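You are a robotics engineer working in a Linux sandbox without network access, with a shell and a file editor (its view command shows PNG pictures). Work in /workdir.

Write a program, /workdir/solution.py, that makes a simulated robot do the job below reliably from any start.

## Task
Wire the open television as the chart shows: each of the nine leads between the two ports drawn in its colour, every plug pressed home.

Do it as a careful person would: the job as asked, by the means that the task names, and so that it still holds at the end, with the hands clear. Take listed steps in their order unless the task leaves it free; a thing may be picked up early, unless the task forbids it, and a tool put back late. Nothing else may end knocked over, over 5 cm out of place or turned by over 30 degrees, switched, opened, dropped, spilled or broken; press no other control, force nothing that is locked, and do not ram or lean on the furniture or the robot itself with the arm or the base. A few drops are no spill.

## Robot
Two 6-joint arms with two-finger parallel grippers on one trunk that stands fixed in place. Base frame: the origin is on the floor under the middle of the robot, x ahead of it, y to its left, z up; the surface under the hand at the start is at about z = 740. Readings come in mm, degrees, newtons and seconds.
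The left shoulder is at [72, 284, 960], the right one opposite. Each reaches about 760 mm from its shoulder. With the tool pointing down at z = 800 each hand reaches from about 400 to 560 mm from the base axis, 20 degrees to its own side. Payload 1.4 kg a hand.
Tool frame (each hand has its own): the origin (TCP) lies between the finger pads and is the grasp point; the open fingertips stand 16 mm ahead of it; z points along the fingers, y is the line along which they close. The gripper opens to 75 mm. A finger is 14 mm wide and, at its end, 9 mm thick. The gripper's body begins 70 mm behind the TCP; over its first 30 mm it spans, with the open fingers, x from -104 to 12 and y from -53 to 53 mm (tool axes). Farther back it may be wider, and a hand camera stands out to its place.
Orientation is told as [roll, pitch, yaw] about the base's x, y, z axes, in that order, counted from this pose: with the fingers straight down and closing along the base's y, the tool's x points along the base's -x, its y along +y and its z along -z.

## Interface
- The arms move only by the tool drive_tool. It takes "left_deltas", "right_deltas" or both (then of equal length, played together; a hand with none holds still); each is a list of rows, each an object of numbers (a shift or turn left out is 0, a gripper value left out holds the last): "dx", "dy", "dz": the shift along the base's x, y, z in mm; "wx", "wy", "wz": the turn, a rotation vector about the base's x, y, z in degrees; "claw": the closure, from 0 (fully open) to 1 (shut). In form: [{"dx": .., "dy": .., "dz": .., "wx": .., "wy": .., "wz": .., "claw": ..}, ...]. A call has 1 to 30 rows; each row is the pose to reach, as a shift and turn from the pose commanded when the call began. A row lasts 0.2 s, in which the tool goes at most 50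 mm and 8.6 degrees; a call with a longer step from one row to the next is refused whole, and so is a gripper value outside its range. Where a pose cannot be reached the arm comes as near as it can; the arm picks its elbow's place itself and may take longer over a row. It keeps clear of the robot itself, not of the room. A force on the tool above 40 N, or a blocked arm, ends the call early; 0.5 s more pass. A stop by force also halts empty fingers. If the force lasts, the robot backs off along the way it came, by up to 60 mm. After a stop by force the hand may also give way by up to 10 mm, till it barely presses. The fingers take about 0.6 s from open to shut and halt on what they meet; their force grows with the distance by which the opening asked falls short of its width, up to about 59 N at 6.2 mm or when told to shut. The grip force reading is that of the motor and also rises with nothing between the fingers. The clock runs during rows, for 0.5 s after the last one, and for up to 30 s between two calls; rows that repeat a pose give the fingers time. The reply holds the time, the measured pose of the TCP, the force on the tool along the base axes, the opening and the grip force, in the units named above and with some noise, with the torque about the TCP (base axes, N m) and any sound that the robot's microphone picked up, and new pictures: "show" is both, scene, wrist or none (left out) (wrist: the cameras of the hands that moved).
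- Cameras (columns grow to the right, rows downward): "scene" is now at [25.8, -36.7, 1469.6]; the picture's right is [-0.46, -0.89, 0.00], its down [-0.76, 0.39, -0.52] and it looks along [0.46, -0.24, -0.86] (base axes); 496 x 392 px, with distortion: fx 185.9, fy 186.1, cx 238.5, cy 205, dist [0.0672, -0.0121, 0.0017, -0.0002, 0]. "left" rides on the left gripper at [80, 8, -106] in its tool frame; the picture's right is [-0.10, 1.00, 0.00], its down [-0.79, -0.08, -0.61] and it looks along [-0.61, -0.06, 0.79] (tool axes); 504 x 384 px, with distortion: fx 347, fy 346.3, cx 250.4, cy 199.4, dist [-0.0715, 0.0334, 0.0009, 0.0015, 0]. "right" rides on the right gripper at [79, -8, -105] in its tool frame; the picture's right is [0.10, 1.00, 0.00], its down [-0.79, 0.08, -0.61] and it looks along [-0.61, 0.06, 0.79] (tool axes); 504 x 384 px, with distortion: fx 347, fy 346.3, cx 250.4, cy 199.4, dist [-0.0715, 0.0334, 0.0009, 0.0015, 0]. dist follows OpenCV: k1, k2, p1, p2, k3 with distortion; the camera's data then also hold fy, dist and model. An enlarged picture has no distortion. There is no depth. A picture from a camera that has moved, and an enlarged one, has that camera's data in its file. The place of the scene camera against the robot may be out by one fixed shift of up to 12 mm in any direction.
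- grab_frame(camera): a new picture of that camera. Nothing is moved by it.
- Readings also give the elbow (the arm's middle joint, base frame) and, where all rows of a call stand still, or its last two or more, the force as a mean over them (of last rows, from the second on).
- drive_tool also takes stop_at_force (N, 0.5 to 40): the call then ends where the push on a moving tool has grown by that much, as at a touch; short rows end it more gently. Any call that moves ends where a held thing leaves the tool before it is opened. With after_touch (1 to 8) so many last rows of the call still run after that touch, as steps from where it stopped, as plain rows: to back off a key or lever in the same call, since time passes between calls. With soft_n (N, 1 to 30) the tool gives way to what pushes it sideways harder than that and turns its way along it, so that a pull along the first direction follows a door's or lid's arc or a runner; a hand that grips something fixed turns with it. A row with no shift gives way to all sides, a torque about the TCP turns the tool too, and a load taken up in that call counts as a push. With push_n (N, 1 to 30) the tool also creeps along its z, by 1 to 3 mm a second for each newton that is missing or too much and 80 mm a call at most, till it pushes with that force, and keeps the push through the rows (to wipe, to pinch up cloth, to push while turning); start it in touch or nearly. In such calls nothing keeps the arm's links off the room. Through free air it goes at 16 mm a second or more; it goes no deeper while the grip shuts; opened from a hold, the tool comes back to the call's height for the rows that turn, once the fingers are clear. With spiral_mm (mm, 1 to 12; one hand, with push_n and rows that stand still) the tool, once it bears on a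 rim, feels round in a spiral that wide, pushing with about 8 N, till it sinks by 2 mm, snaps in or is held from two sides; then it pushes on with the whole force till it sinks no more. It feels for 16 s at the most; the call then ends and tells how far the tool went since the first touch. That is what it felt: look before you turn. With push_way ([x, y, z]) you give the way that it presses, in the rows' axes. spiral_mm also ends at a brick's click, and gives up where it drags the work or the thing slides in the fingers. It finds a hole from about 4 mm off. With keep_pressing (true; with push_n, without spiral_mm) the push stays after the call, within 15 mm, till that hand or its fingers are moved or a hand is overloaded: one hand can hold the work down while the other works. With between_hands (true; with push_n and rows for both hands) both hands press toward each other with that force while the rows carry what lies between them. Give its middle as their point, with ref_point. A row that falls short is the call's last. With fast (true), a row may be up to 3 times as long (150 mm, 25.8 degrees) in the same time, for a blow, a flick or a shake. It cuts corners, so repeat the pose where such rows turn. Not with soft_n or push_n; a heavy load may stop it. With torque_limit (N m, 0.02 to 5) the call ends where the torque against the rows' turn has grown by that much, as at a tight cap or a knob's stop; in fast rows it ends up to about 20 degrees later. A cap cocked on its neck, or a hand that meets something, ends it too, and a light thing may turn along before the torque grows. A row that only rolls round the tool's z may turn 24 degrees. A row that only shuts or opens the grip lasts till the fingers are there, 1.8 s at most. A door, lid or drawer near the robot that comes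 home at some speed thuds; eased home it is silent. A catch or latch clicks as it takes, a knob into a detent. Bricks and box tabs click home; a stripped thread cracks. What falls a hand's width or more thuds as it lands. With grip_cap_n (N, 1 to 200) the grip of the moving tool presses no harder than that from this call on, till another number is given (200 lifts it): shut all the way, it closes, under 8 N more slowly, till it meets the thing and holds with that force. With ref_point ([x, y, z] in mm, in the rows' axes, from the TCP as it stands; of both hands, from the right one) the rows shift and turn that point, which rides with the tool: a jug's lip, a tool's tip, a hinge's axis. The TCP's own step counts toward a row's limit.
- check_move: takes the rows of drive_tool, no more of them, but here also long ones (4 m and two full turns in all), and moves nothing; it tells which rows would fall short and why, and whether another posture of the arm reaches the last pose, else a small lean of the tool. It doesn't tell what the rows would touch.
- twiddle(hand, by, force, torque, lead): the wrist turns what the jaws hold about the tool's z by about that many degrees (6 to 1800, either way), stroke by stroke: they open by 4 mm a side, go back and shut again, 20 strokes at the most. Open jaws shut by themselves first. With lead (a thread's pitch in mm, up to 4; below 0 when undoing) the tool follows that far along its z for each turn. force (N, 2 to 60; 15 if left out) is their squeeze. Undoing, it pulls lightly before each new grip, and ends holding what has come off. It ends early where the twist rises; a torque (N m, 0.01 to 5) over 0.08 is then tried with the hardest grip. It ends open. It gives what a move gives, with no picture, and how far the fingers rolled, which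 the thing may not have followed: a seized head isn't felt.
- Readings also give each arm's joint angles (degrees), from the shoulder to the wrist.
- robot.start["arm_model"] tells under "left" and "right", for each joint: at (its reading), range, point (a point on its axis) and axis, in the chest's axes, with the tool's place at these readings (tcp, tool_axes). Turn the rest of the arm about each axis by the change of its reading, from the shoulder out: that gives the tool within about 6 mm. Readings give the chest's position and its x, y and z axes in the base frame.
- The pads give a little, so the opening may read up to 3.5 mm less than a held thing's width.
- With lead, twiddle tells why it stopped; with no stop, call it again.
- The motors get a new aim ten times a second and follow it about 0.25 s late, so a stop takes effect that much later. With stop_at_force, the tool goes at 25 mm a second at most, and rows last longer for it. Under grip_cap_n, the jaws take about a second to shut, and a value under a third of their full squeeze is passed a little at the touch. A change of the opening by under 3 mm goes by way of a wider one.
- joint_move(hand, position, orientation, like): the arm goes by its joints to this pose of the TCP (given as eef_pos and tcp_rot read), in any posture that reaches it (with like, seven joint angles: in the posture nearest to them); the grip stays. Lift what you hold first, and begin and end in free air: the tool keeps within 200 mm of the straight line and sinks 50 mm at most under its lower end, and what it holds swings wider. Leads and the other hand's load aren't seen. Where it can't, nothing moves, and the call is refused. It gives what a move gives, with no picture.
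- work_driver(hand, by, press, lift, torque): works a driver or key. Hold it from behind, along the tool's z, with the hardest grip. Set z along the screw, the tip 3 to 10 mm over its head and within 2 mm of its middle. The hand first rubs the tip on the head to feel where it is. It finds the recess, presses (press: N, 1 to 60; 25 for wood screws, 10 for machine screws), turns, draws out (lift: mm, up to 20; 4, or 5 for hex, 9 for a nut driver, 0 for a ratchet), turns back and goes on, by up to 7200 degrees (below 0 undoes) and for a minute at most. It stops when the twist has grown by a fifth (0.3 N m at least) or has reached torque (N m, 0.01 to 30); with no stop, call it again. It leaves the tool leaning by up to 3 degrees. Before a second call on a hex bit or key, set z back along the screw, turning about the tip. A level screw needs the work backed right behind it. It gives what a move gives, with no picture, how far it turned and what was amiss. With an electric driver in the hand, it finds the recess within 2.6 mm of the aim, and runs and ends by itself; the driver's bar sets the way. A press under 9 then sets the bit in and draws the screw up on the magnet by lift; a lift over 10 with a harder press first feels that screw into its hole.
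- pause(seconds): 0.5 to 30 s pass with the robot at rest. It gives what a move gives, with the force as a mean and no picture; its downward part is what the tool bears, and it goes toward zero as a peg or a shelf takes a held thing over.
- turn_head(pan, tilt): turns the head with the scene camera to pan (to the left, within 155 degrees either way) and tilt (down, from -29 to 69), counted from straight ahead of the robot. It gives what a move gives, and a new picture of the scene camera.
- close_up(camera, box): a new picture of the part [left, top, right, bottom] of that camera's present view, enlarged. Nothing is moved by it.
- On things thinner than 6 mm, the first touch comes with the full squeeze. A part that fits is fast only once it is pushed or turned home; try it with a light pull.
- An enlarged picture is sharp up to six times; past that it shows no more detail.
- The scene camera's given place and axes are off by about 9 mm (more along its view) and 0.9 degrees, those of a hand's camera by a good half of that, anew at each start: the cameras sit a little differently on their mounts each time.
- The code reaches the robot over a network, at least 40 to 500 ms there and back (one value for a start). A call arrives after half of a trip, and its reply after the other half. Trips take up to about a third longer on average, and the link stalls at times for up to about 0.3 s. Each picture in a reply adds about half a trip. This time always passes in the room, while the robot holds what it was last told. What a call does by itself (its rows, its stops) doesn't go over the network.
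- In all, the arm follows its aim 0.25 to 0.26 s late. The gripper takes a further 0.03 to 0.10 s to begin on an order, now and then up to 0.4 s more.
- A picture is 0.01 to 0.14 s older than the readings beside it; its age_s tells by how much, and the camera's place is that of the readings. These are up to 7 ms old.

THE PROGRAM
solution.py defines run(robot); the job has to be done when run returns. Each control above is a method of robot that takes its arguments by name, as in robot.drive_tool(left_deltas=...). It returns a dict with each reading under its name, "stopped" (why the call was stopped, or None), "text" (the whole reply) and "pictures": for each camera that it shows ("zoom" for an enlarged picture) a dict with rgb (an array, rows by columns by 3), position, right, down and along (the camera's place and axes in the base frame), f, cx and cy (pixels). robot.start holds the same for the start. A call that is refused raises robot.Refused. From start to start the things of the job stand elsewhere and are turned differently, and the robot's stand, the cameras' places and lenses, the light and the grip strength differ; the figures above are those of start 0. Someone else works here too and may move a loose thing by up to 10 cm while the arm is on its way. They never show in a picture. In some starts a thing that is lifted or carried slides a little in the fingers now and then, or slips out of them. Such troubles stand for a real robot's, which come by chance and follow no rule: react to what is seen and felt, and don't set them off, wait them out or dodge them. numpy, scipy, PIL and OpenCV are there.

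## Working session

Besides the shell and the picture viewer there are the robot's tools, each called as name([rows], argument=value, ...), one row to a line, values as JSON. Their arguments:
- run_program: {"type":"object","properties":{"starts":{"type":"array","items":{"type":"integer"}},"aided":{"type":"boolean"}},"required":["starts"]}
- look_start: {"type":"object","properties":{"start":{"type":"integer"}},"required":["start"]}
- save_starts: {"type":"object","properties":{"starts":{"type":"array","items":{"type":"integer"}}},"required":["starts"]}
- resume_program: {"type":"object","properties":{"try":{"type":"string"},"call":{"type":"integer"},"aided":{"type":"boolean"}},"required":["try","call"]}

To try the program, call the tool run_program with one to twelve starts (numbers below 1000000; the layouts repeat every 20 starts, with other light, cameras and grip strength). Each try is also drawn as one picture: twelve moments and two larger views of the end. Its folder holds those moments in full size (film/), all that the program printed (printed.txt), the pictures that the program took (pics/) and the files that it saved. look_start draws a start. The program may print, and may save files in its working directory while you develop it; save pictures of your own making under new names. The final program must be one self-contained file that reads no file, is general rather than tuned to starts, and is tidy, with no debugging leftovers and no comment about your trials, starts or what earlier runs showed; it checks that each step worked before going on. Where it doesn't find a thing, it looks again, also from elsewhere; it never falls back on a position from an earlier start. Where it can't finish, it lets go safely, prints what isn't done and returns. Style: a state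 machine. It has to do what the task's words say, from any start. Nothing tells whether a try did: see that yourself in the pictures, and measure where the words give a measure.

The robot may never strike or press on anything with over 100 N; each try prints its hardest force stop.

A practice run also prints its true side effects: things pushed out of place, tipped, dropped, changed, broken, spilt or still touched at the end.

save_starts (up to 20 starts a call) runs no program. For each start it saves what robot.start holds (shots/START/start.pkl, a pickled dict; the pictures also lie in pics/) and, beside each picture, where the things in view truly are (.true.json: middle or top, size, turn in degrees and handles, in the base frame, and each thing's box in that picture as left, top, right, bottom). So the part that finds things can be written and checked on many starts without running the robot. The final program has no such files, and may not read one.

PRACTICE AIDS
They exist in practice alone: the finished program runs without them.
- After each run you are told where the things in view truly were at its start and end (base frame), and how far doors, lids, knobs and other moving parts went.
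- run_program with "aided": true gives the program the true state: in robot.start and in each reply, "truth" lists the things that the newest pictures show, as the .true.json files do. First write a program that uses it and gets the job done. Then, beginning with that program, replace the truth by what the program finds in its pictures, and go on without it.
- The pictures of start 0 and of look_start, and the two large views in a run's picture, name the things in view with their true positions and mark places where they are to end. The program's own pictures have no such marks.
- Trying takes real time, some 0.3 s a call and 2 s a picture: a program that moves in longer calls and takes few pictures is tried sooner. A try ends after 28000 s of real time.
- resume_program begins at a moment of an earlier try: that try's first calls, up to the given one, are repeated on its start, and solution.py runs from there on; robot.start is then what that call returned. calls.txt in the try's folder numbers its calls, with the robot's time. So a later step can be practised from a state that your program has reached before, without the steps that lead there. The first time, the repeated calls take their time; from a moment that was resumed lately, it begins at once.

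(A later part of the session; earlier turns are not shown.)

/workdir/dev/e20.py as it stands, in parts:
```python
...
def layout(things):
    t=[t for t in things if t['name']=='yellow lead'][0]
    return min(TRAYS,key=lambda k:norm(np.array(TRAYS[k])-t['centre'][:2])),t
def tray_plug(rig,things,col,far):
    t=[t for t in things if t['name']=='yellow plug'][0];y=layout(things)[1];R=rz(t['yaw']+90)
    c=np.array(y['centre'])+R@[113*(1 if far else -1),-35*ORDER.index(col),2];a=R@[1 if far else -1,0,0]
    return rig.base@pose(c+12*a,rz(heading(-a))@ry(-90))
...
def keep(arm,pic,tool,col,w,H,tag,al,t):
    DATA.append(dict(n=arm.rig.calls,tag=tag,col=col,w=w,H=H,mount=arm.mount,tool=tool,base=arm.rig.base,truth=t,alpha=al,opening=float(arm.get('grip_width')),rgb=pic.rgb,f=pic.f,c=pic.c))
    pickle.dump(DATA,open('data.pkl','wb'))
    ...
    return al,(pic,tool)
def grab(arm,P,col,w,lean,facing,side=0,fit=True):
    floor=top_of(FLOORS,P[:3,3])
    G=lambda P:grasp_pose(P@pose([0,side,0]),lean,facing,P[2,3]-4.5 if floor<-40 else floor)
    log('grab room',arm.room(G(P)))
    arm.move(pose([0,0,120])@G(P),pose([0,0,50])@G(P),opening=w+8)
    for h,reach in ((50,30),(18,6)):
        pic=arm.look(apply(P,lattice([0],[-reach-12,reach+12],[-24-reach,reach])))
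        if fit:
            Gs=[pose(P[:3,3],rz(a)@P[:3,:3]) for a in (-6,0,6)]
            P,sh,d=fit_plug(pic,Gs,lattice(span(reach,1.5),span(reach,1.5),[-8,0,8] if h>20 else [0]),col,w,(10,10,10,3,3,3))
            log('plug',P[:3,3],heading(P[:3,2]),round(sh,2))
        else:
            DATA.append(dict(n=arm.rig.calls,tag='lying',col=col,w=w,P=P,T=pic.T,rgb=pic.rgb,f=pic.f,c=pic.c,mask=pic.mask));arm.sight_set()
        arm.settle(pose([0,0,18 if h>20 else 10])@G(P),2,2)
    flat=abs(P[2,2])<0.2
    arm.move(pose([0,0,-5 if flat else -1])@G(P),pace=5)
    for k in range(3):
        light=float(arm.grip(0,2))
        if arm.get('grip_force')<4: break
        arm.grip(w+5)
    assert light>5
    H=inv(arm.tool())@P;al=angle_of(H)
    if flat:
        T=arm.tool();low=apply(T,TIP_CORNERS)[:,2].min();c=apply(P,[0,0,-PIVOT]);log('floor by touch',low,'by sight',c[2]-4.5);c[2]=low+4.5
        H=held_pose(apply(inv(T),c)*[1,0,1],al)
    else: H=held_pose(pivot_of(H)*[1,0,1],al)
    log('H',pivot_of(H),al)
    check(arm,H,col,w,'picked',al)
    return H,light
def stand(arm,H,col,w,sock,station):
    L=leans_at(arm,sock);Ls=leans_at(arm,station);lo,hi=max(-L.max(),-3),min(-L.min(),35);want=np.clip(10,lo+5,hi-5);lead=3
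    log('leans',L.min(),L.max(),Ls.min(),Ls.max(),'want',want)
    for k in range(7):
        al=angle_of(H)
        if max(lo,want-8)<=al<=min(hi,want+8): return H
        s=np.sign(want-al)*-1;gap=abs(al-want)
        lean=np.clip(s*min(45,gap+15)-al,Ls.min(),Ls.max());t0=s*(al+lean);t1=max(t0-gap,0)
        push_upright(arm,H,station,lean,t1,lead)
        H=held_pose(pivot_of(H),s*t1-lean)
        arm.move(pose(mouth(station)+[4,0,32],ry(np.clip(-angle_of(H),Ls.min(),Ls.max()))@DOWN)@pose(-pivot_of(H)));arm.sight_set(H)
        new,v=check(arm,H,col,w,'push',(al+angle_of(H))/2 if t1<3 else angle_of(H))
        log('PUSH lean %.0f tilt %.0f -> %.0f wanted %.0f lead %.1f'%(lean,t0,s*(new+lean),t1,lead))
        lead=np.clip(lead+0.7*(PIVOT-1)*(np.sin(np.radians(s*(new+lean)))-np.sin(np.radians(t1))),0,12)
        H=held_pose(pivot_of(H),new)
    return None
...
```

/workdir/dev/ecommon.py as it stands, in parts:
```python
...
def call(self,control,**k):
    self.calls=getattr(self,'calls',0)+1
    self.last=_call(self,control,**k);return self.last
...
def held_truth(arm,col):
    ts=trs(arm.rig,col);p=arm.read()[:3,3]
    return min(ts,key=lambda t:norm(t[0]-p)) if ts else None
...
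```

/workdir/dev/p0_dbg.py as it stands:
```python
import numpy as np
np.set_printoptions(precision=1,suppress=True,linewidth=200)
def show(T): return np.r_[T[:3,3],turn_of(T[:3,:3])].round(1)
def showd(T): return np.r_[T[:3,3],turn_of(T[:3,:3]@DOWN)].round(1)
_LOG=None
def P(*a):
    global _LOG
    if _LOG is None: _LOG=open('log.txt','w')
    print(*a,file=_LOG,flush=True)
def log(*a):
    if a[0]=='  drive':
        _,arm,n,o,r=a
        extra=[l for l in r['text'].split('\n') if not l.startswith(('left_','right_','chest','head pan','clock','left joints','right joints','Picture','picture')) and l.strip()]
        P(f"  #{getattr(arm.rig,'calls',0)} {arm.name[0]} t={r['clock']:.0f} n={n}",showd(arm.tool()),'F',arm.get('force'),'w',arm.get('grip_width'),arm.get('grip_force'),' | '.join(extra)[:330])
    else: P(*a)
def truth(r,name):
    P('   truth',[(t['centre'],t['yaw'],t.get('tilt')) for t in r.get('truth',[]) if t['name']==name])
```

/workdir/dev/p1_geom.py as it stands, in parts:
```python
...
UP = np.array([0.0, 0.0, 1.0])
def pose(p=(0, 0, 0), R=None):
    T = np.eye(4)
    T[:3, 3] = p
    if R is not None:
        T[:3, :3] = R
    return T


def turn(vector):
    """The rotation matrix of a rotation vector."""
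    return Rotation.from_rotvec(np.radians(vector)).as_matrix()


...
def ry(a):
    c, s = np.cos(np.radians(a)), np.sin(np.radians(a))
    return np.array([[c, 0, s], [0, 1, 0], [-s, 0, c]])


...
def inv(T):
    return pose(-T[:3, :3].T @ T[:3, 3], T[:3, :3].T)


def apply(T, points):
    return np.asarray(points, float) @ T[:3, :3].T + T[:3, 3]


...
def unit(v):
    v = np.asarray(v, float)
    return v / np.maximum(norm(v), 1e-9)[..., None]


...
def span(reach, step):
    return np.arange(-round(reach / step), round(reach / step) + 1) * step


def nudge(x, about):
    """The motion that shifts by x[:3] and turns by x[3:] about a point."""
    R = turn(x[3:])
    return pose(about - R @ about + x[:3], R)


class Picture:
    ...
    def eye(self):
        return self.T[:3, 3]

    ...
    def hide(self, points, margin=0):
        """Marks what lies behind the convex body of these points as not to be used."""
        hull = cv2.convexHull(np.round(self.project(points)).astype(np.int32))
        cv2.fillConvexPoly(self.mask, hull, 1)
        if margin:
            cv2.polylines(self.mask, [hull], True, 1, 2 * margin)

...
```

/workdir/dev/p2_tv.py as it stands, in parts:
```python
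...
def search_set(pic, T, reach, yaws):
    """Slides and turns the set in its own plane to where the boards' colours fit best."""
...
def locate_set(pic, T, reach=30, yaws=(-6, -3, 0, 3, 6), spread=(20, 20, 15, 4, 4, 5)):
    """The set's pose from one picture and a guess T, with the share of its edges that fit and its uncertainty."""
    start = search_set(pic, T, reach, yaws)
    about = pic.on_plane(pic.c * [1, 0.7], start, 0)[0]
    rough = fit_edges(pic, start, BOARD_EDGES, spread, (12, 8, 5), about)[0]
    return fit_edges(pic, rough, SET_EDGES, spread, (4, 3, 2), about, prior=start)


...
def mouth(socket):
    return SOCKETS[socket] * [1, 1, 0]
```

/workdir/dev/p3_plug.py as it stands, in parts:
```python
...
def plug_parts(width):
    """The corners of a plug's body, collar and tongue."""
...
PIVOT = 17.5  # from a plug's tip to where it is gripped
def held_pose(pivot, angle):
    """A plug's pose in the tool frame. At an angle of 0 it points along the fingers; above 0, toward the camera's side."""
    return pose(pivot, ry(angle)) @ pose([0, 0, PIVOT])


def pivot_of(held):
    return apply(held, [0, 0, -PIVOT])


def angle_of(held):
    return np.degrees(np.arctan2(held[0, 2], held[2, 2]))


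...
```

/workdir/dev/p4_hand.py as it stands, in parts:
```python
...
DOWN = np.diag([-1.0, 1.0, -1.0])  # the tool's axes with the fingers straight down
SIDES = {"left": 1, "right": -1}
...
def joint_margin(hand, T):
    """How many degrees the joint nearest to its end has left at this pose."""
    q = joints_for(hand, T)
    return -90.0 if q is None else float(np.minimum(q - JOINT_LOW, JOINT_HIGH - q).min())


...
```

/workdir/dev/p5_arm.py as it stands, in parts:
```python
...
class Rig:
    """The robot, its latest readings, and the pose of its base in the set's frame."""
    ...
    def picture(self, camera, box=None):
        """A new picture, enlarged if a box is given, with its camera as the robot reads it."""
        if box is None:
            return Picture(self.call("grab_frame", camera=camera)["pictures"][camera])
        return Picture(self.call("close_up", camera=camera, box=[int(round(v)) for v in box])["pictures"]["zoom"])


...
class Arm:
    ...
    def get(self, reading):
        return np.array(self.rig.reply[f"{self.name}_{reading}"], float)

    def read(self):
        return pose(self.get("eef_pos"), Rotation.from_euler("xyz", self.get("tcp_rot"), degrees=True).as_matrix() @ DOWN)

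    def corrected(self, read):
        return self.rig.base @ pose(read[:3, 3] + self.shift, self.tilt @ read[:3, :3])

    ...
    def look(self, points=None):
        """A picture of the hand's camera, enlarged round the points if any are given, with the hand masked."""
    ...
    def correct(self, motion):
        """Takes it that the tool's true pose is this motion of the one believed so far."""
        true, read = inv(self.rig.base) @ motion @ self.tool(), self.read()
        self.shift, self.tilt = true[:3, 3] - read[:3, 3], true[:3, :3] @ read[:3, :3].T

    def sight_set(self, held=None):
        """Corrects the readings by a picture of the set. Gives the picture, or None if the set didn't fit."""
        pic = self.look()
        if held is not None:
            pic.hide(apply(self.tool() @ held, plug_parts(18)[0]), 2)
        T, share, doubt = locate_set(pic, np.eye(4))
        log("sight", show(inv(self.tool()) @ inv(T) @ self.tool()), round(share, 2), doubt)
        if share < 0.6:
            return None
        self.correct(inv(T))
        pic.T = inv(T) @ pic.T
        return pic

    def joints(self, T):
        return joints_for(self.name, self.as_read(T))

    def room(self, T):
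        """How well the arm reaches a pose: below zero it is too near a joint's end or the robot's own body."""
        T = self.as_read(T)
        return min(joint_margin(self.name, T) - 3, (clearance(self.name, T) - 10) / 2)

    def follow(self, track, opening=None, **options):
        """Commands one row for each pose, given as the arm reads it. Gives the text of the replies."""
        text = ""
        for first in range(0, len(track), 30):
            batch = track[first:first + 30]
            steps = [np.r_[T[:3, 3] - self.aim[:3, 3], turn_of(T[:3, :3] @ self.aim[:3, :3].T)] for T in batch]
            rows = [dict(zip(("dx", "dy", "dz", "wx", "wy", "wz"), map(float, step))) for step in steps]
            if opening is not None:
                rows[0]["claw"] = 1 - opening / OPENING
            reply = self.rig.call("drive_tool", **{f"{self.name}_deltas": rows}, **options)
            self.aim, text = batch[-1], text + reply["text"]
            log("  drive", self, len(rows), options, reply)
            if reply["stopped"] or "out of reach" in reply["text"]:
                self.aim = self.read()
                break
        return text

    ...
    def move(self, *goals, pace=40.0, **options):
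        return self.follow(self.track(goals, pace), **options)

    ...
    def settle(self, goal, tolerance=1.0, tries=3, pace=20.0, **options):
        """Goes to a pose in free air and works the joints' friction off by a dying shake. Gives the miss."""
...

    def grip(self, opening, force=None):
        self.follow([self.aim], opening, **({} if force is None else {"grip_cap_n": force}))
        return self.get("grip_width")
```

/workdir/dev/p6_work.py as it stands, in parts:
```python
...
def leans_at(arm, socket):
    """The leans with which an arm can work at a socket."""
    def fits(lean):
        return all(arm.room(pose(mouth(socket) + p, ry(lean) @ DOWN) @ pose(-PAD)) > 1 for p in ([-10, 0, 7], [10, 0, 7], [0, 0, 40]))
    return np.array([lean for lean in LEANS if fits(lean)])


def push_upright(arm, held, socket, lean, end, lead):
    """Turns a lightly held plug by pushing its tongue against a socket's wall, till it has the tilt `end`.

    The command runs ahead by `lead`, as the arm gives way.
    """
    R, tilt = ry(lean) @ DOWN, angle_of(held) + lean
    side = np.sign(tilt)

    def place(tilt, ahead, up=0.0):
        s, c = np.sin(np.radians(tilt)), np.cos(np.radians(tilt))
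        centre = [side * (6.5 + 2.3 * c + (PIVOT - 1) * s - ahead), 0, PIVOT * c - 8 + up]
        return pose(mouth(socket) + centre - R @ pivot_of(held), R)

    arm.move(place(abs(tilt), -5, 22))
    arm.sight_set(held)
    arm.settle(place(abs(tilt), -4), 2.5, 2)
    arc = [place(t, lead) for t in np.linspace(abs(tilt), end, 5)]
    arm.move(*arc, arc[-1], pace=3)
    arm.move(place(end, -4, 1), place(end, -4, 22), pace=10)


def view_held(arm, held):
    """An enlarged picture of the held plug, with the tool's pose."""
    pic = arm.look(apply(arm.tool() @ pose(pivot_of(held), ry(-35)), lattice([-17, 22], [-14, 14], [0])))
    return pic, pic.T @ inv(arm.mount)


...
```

View /workdir/dev/a.png

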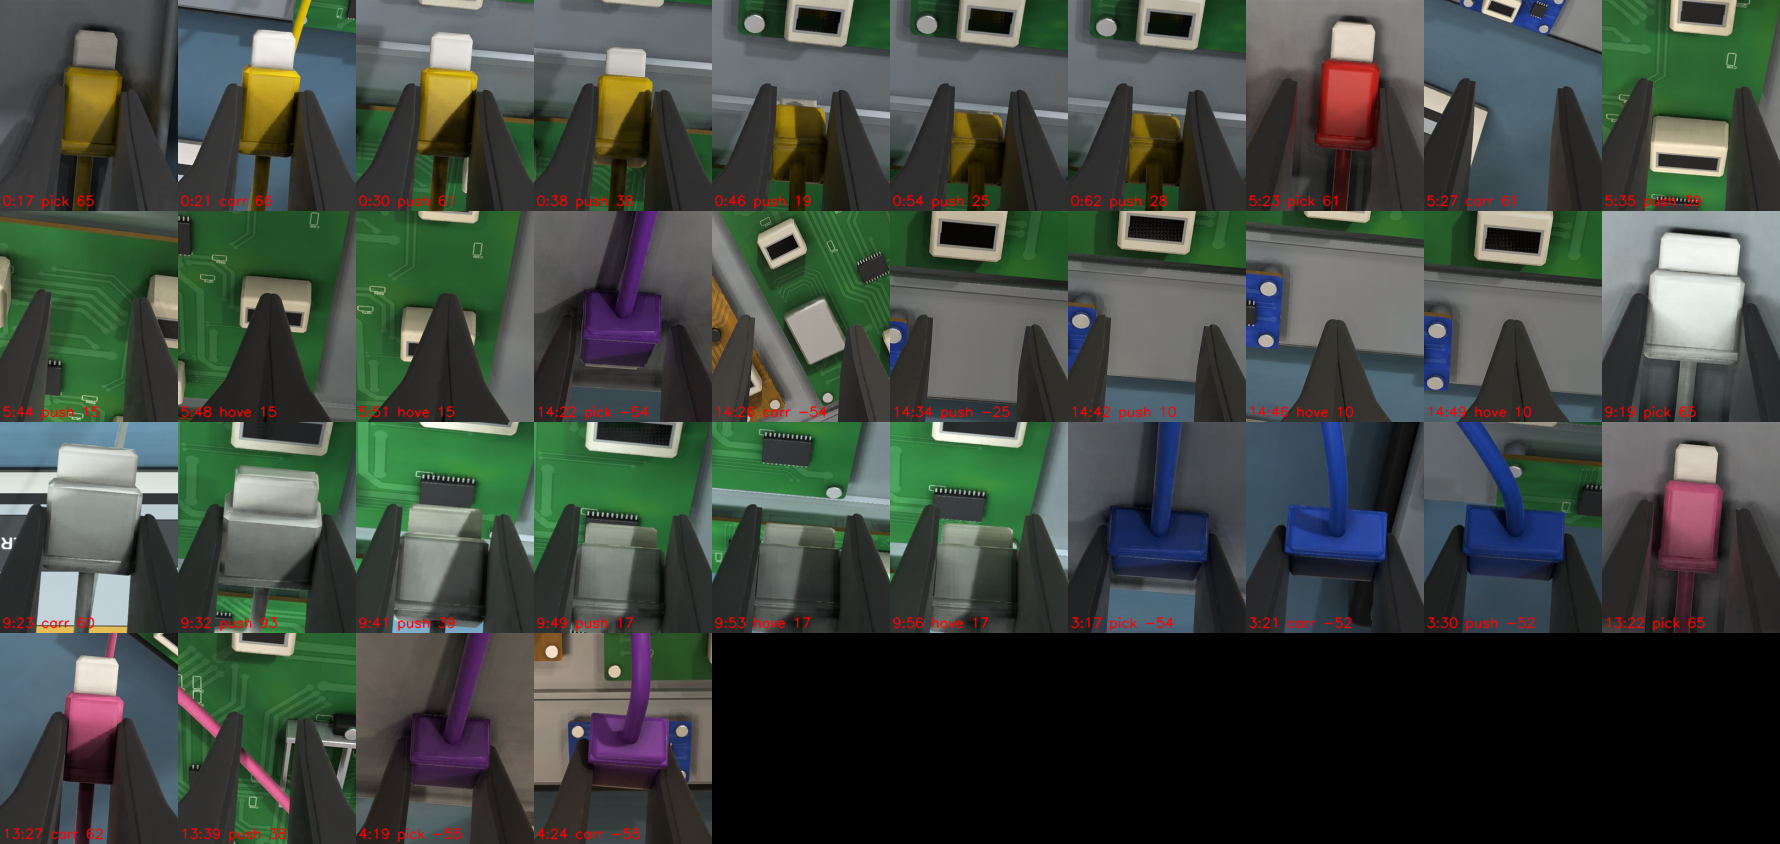

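```bash
cd /workdir/runs; for s in 0 2 3 4 5 7 9 11 13 14 17; do echo -n "$s: "; grep -E "^  #" 028_start$s/log.txt | head -24 | grep "n=1 " | sed -E 's/.* w ([0-9.]+ [0-9.]+).*/\1/' | tr '\n' ';'; echo; done; grep -n "" 028_start9/log.txt | sed -n 17,48p | cut -c1-210;  grep "" 028_start0/log.txt | sed -n 16,36p | cut -c1-210
```

```text
0: 11.0 3.7;11.0 3.0;11.0 2.8;11.0 2.8;
2: 10.8 3.7;9.7 43.5;9.7 43.1;10.4 0.0;10.4 0.0;10.4 0.1;10.4 0.0;
3: 17.7 3.8;17.7 4.2;17.7 3.7;17.7 4.5;17.7 4.3;
4: 13.5 6.0;21.5 0.1;13.9 2.4;12.3 51.5;12.3 51.0;13.4 0.1;13.4 0.0;
5: 10.3 6.1;15.3 0.0;9.8 38.8;15.0 0.2;10.6 4.0;15.7 0.1;15.7 0.1;15.7 0.0;
7: 14.0 3.0;12.3 60.0;12.3 0.1;12.3 0.0;0.0 45.8;
9: 17.4 5.6;21.5 0.5;17.9 1.9;17.9 1.2;17.9 1.6;17.9 0.9;
11: 10.6 2.8;9.8 54.1;10.0 10.1;10.5 7.1;9.9 0.1;9.9 0.1;9.9 0.1;9.9 0.1;
13: 10.6 6.6;15.9 0.1;10.4 28.0;15.7 0.1;10.4 5.1;15.8 0.0;9.6 57.9;10.4 10.2;10.5 6.8;10.5 7.2;10.5 0.1;
14: 13.8 5.7;18.8 0.0;13.8 4.8;18.6 0.0;13.7 5.8;18.7 0.1;18.7 0.1;
17: 10.9 3.2;9.5 54.1;9.5 53.8;10.2 0.0;10.2 0.0;10.2 0.1;
17:floor by touch -44.442216312341856 by sight -43.97599930293996
18:H [-0.9  0.  14. ] 61.43763656357779
19:   held 19 picked true 65 est 58 0.8 ([225.0, -304.0, 748.0], -90.0, 90)
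20:lay room [29, 3, 11, -93]
21:  #20 r t=38 n=29 [193.6 -41.9 207.8  -0.3 -10.4  -9. ] F [-6.  -3.7 -3.7] w 17.9 1.2 right hand out of reach, approached as far as the arm can: row 25 (row 25: joint 4 at its end (1 is at the shoulder); sho
22:lay room [-93, -93, 6, 21, 25]
23:  #21 r t=39 n=23 [196.4 -31.4 201.   -0.3 -10.2  -9. ] F [-2.  -1.2 -1.2] w 17.9 1.1 right hand out of reach, approached as far as the arm can: row 2 (row 2: joint 4 at its end (1 is at the shoulder); short
24:sight [-13.    5.9  -3.1   1.9   4.1   0.2] 0.88 [0.9 0.5 3.9 1.3 1.5 0.4]
25:   held 23 carried true 60 est 54 0.72 ([400.0, -41.0, 975.0], -97.0, 54)
26:leans -20 15 -20 15 want 10
27:  #24 r t=41 n=6 [145.4 100.7  44.6   0.4 -15.1  -0.3] F [1.7 1.7 1.4] w 17.9 1.7 
28:sight [11.6 -6.7  2.8 -1.  -4.3  0.1] 0.89 [0.3 0.1 0.2 0.1 0.2 0.1]
29:  #26 r t=45 n=12 [144.5 100.9  19.3   0.3 -15.   -0.1] F [-1.1 -2.2 -0.6] w 17.9 1.7 
30:  #27 r t=47 n=11 [143.4  97.2  17.2   0.1 -14.9  -0.2] F [-2.2 -0.5  0.8] w 17.9 1.3 
31:  #28 r t=50 n=12 [129.6  97.4  18.9  -0.1 -15.4  -0.2] F [1.8 2.4 0.3] w 17.9 1.4 
32:  #29 r t=52 n=4 [130.7  95.8  35.4  -1.  -14.6  -0.1] F [-1.   1.1 -0.5] w 17.9 1.4 
33:  #30 r t=53 n=1 [125.4  96.1  40.9  -0.5 -14.8  -0.1] F [ 3.6  4.  -0.3] w 17.9 1.2 
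34:sight [-0.5  0.4  1.9 -0.  -0.   0. ] 0.88 [0.2 0.1 0.3 0.1 0.1 0.1]
35:   held 32 push true 93 est 64 0.94 ([329.0, 83.0, 815.0], -88.0, 78)
36:PUSH lean -15 tilt 45 -> 78 wanted 0 lead 3.0
37:  #33 r t=54 n=1 [144.7  99.3  32.2   0.1 -20.    0.1] F [1.6 3.6 0.8] w 17.9 1.6 
38:sight [ 2.   1.1 -2.3 -0.1 -0.1 -0.2] 0.85 [0.2 0.1 0.2 0.1 0.1 0.1]
39:  #35 r t=58 n=12 [145.   97.1   7.5  -0.1 -20.   -0. ] F [-0.4  0.4  0.9] w 17.9 1.2 
40:  #36 r t=60 n=11 [146.2  97.9  10.8  -0.2 -20.1  -0.1] F [-0.4 -0.5 -0.7] w 17.9 1.8 
41:  #37 r t=64 n=15 [122.8  98.   20.4  -0.3 -21.5  -0.5] F [1.9 1.4 0.4] w 17.9 1.5 
42:  #38 r t=66 n=5 [128.9  96.1  38.7  -1.  -19.9   0. ] F [ 0.3 -0.7 -1. ] w 17.9 0.5 
43:  #39 r t=67 n=1 [124.9  96.6  43.5  -0.6 -20.2  -0.1] F [2.9 4.2 0.3] w 17.9 0.9 
44:sight [-3.2 -1.1  1.1  0.1  0.1  0.3] 0.86 [0.2 0.1 0.2 0.1 0.1 0.1]
45:   held 41 push true 39 est -16 0.6 ([344.0, 82.0, 816.0], -89.0, 19)
46:PUSH lean -20 tilt 73 -> 19 wanted 0 lead 12.0
47:  #42 r t=69 n=4 [147.1  97.4  42.1  -0.    4.4  -0. ] F [-1.9 -3.1  0.9] w 17.9 0.8 
48:sight [ 0.4  2.3  3.  -0.2 -0.3 -0.7] 0.88 [0.2 0.1 0.3 0.1 0.2 0.1]
H [-1.  0. 14.] 61.00684757503958
   held 17 picked true 65 est 54 1.13 ([275.0, -163.0, 748.0], -90.0, 90)
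lay room [25, 41, 13, -93]
  #18 r t=34 n=23 [112.3  17.9 208.7   0.6 -10.4   2.2] F [2.5 2.5 1.6] w 11.0 3.2 right hand out of reach, approached as far as the arm can: row 21 (row 21: joint 4 at its end (1 is at the shoulder); short by 
lay room [-93, 0, 14, 26, 27]
  #19 r t=35 n=20 [111.1  29.9 200.9   0.5 -10.1   2.3] F [-1.9 -1.9 -1.9] w 11.0 3.7 right hand out of reach, approached as far as the arm can: row 2 (row 2: joint 4 at its end (1 is at the shoulder); short by
sight [-2.  -0.   1.6  0.1  0.6 -0.2] 0.96 [0.3 0.2 0.6 0.2 0.3 0.1]
   held 21 carried true 66 est 56 1.19 ([366.0, 11.0, 968.0], -87.0, 56)
leans -20 25 -20 25 want 10
  #22 r t=38 n=6 [ 20.7  83.1  39.4  -0.3 -19.7   0.3] F [ 2.3  4.6 -1.1] w 11.0 3.4 
sight [ 6.9 -3.1 -1.5  0.4  0.1 -0.4] 0.79 [0.2 0.1 0.2 0.1 0.1 0.1]
  #24 r t=41 n=12 [ 15.4  84.4  16.3  -0.  -20.1  -0.1] F [-1.  -1.5 -0.4] w 11.0 2.4 
  #25 r t=44 n=11 [ 12.9  79.1  17.4  -0.  -20.1  -0.1] F [ 0.5 -1.1 -0.4] w 11.0 3.0 
  #26 r t=47 n=12 [  4.6  80.8  21.9   0.  -21.6  -0.6] F [ 2.1  1.4 -0.2] w 11.0 3.4 
  #27 r t=48 n=4 [  3.6  79.   39.   -0.6 -20.3  -0.2] F [-0.6  0.7 -0.6] w 11.0 3.6 
  #28 r t=49 n=1 [ -2.9  80.2  42.5  -0.2 -20.5  -0.1] F [0.9 1.7 0.3] w 11.0 3.0 
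sight [-1.  -0.5  0.1  0.2  0.   0.1] 0.78 [0.3 0.1 0.2 0.1 0.1 0.1]
   held 30 push true 61 est 56 1.02 ([255.0, 60.0, 812.0], -89.0, 40)
PUSH lean -20 tilt 46 -> 41 wanted 0 lead 3.0
  #31 r t=51 n=1 [ 15.2  81.1  40.7   0.3 -15.9  -0.1] F [-2.  -3.7  0.4] w 11.0 2.8 
sight [ 1.4  1.2 -1.2 -0.3 -0.2 -0.1] 0.81 [0.2 0.1 0.2 0.1 0.1 0.1]
```

```bash
cd /workdir/dev; python - <<'E'
s=open('p6_work.py').read()
a=s.index("def push_upright");b=s.index("def view_held")
s=s[:a]+'''def wall_gap(tilt, height):
    """How far from a socket's middle a plug's pivot is, at this height, when the tilted plug touches the socket's wall."""
    along = np.linspace(0, 20, 81)
    half = np.interp(along, [0, 1.35, 7.5, 8.3], [1.47, 2.32, 2.32, 4.5])
    s, c = np.sin(np.radians(tilt)), np.cos(np.radians(tilt))
    ahead, level = half * c + (PIVOT - along) * s, height + half * s - (PIVOT - along) * c
    return 6.5 + ahead[level <= max(level.min(), -0.7)].max()


def turn_at_wall(arm, held, socket, leans, angle):
    """Turns a lightly held plug between the fingers to an angle, by pressing its tongue against a socket's wall.

    The arm gives way much, so each step is watched. Gives the plug's pose in the hand as the steps suggest it.
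    """
    pivot, side = pivot_of(held), np.sign(angle_of(held) - angle)
    lean = np.clip(side * 35 - angle_of(held), leans.min(), leans.max())
    last_lean = np.clip(side * 18 - angle, leans.min(), leans.max())
    if side * (last_lean - lean) < 0:
        lean = last_lean
    tilt, end = side * (angle_of(held) + lean), max(side * (angle + last_lean), -10)

    def height(tilt):
        return min(PIVOT * np.cos(np.radians(tilt)) - 7, 8.5)

    def before(gap, up):
        spot = [side * (wall_gap(tilt, height(tilt)) + gap), 0, height(tilt) + up]
        return pose(mouth(socket) + spot, ry(lean) @ DOWN) @ pose(-pivot)

    arm.move(before(6, 25), before(6, 14))
    arm.sight_set(held)
    arm.settle(before(6, 11), 3, 1)
    arm.move(before(6, 1), before(-2, 0), pace=5)
    for _ in range(14):
        if not arm.sight_set(held, near=True):
            break
        x, y, z = apply(arm.tool(), pivot) - mouth(socket)
        tilts = np.arange(tilt, -30, -1)
        tilt = tilts[np.argmax([wall_gap(t, z) <= side * x for t in tilts[:-1]] + [True])]
        left = side * x - wall_gap(end, z)
        trace(arm, f"x {x:.1f} y {y:.1f} z {z:.1f} lean {lean:.0f} tilt {side * tilt:.0f} left {left:.1f}")
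        spin = np.clip(last_lean - lean, -16, 16) if tilt < 30 else 0
        if left < 0.9 and abs(last_lean - lean) < 1:
            break
        ahead = np.clip(0.8 * left, -2, 0 if spin else 4)
        arm.shove([-side * ahead, -0.5 * y, 0.6 * (height(min(tilt, 35)) - z)], [0, spin, 0], pivot)
        lean += spin
    here = arm.tool()
    arm.move(pose([side * 7, 0, 1]) @ here, pose([side * 7, 0, 20]) @ here, pace=7)
    return held_pose(pivot, side * tilt - np.degrees(np.arctan2(-here[0, 2], -here[2, 2])))


'''+s[b:]
open('p6_work.py','w').write(s)
s=open('p5_arm.py').read()
a=s.index("    def sight_set");b=s.index("    def joints(")
s=s[:a]+'''    def sight_set(self, held=None, near=False):
        """Corrects the readings by a picture of the set; `near` if they were so corrected close by. Tells whether it fitted."""
        pic = self.look()
        if held is not None:
            pic.hide(apply(self.tool() @ held, plug_parts(18)[0]), 2)
        for reach in (0, 20, 70) if near else (20, 70):
            T, share, doubt = locate_set(pic, np.eye(4), reach)
            log("sight", reach, show(inv(self.tool()) @ inv(T) @ self.tool()), round(share, 2), doubt)
            if share > 0.6:
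                self.correct(inv(T))
                return True
        return False

'''+s[b:]
s=s.replace('''    def follow(self''','''    def eased(self, T):
        """The pose, leant away from the arm's foot or toward it as little as it takes to be within reach."""
        out = unit((T[:3, 3] - apply(self.rig.base, [60, 300 * SIDES[self.name], 0])) * [1, 1, 0])
        leant = [pose(T[:3, 3], turn(a * np.cross(out, UP)) @ T[:3, :3]) for a in sorted(range(-30, 61, 5), key=abs)]
        return max(leant, key=lambda T: min(self.room(T), 3))

    def follow(self''')
s=s.replace('''    def grip(self''','''    def shove(self, shift, spin=(0, 0, 0), about=(0, 0, 0)):
        """Moves the commanded pose on, turning about a point of the tool. What the hand presses with stays."""
        aim = self.corrected(self.aim)
        return self.move(nudge(np.r_[shift, spin], apply(aim, about)) @ aim, pace=3)

    def grip(self''')
s=s.replace("joint_margin(self.name, T) - 3","joint_margin(self.name, T) - 4")
open('p5_arm.py','w').write(s)
s=open('p2_tv.py').read()
s=s.replace("start = search_set(pic, T, reach, yaws)","start = search_set(pic, T, reach, yaws) if reach else T")
open('p2_tv.py','w').write(s)
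s=open('p0_dbg.py').read()
s+='''COL=[None]
def trace(arm,txt):
    t=held_truth(arm,COL[0]);P('     T',txt,'true',t and t[2],'grip',arm.get('grip_force'))
'''
open('p0_dbg.py','w').write(s)
s=open('e20.py').read()
s=s[:s.index("def stand(")]
s=s.replace("""    for k in range(3):
        light=float(arm.grip(0,2))
        if arm.get('grip_force')<4: break
        arm.grip(w+5)
""","""    for cap in caps:
        arm.grip(w+8);t=arm.rig.reply['clock']
        for k in range(4):
            light=float(arm.grip(0,cap))
            if light<w+0.6: break
        log('GRIP',cap,k,round(arm.rig.reply['clock']-t,1),light,arm.get('grip_force'))
""").replace("side=0,fit=True","side=0,fit=True,caps=(1.5,)")
open('etools.py','w').write(s)
E
cat > e21.py <<'E'
JOBS={0:('yellow',5,1,1),2:('green',4,1,2),3:('blue',9,-1,1.5),4:('brown',8,-1,1),5:('white',13,1,1.5),7:('green',12,-1,2),9:('blue',13,1,2),11:('yellow',0,-1,1.5),12:('brown',8,1,1.5),13:('white',9,-1,1),14:('yellow',1,1,2),17:('brown',12,1,1)}
def run(robot):
    rig=Rig(robot);L,R=rig.arms['left'],rig.arms['right'];things=robot.start['truth']
    L.move(pose([300,250,1000],DOWN),pose([100,580,1000],DOWN))
    rig.call('turn_head',pan=-5,tilt=62);pic=rig.picture('scene')
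    T,share,d=locate_set(pic,pose([270,-20,788]),reach=120,yaws=span(12,3),spread=(20,20,4,1,1,5));log('set',show(T),share);rig.base=inv(T)
    k=layout(things)[0];col,s1,facing,cap=JOBS[k];w=dict(yellow=11,green=11,brown=14,blue=18,white=18)[col];log('layout',k,JOBS[k]);COL[0]=col
    R.move(R.eased(pose([80,-20,130],DOWN)));R.sight_set()
    H,light=grab(R,tray_plug(rig,things,col,facing<0),col,w,30 if facing>0 else -38,facing,side=-2*(col=='yellow')*facing,caps=(1,1.5,2,3,1,1.5,2,cap))
    T=R.tool();Ls=leans_at(R,s1);log('leans',Ls.min(),Ls.max())
    R.move(pose([0,0,30])@T,R.eased(pose(T[:3,3]*[1,1,0]+[70*facing,0,190],DOWN)),R.eased(pose(mouth(s1)+[100*facing,0,170],DOWN)),R.eased(pose(mouth(s1)+[10*facing,0,60],DOWN)),pace=25)
    R.sight_set(H)
    for want in (15,35,5,25,-10,12):
        if abs(want-angle_of(H))<6: continue
        log('TURN from %.0f to %.0f'%(angle_of(H),want))
        H=turn_at_wall(R,H,s1,Ls,want);ex=angle_of(H);obs=[]
        for lean,p in ((Ls.min()+5,[0,0,45]),(Ls.max()-5,[0,25,32])):
            R.move(pose(mouth(s1)+p,ry(np.clip(lean,-25,10))@DOWN)@pose(-pivot_of(H)),pace=10);R.sight_set(H,near=True)
            pic,tool=view_held(R,H);t=held_truth(R,col)
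            if t is None or R.get('grip_width')<5: log('LOST');return
            obs.append((np.degrees(np.arctan2(-tool[0,2],-tool[2,2])),t,pic,tool))
        A=np.arange(-100,100,.5);err=sum((abs(A+l)-t[2])**2 for l,t,_,_ in obs);al=A[err.argmin()]
        for l,t,pic,tool in obs: keep(R,pic,tool,col,w,H,'turned',al,t)
        log('TURNED wanted %.0f thought %.0f true %.1f'%(want,ex,al),round(err.min(),1),R.get('grip_width'),R.get('grip_force'))
        H=held_pose(pivot_of(H),al)
        if abs(al)>80: return
E
./mk.sh ecommon.py etools.py e21.py
```

```text
(no output)
```

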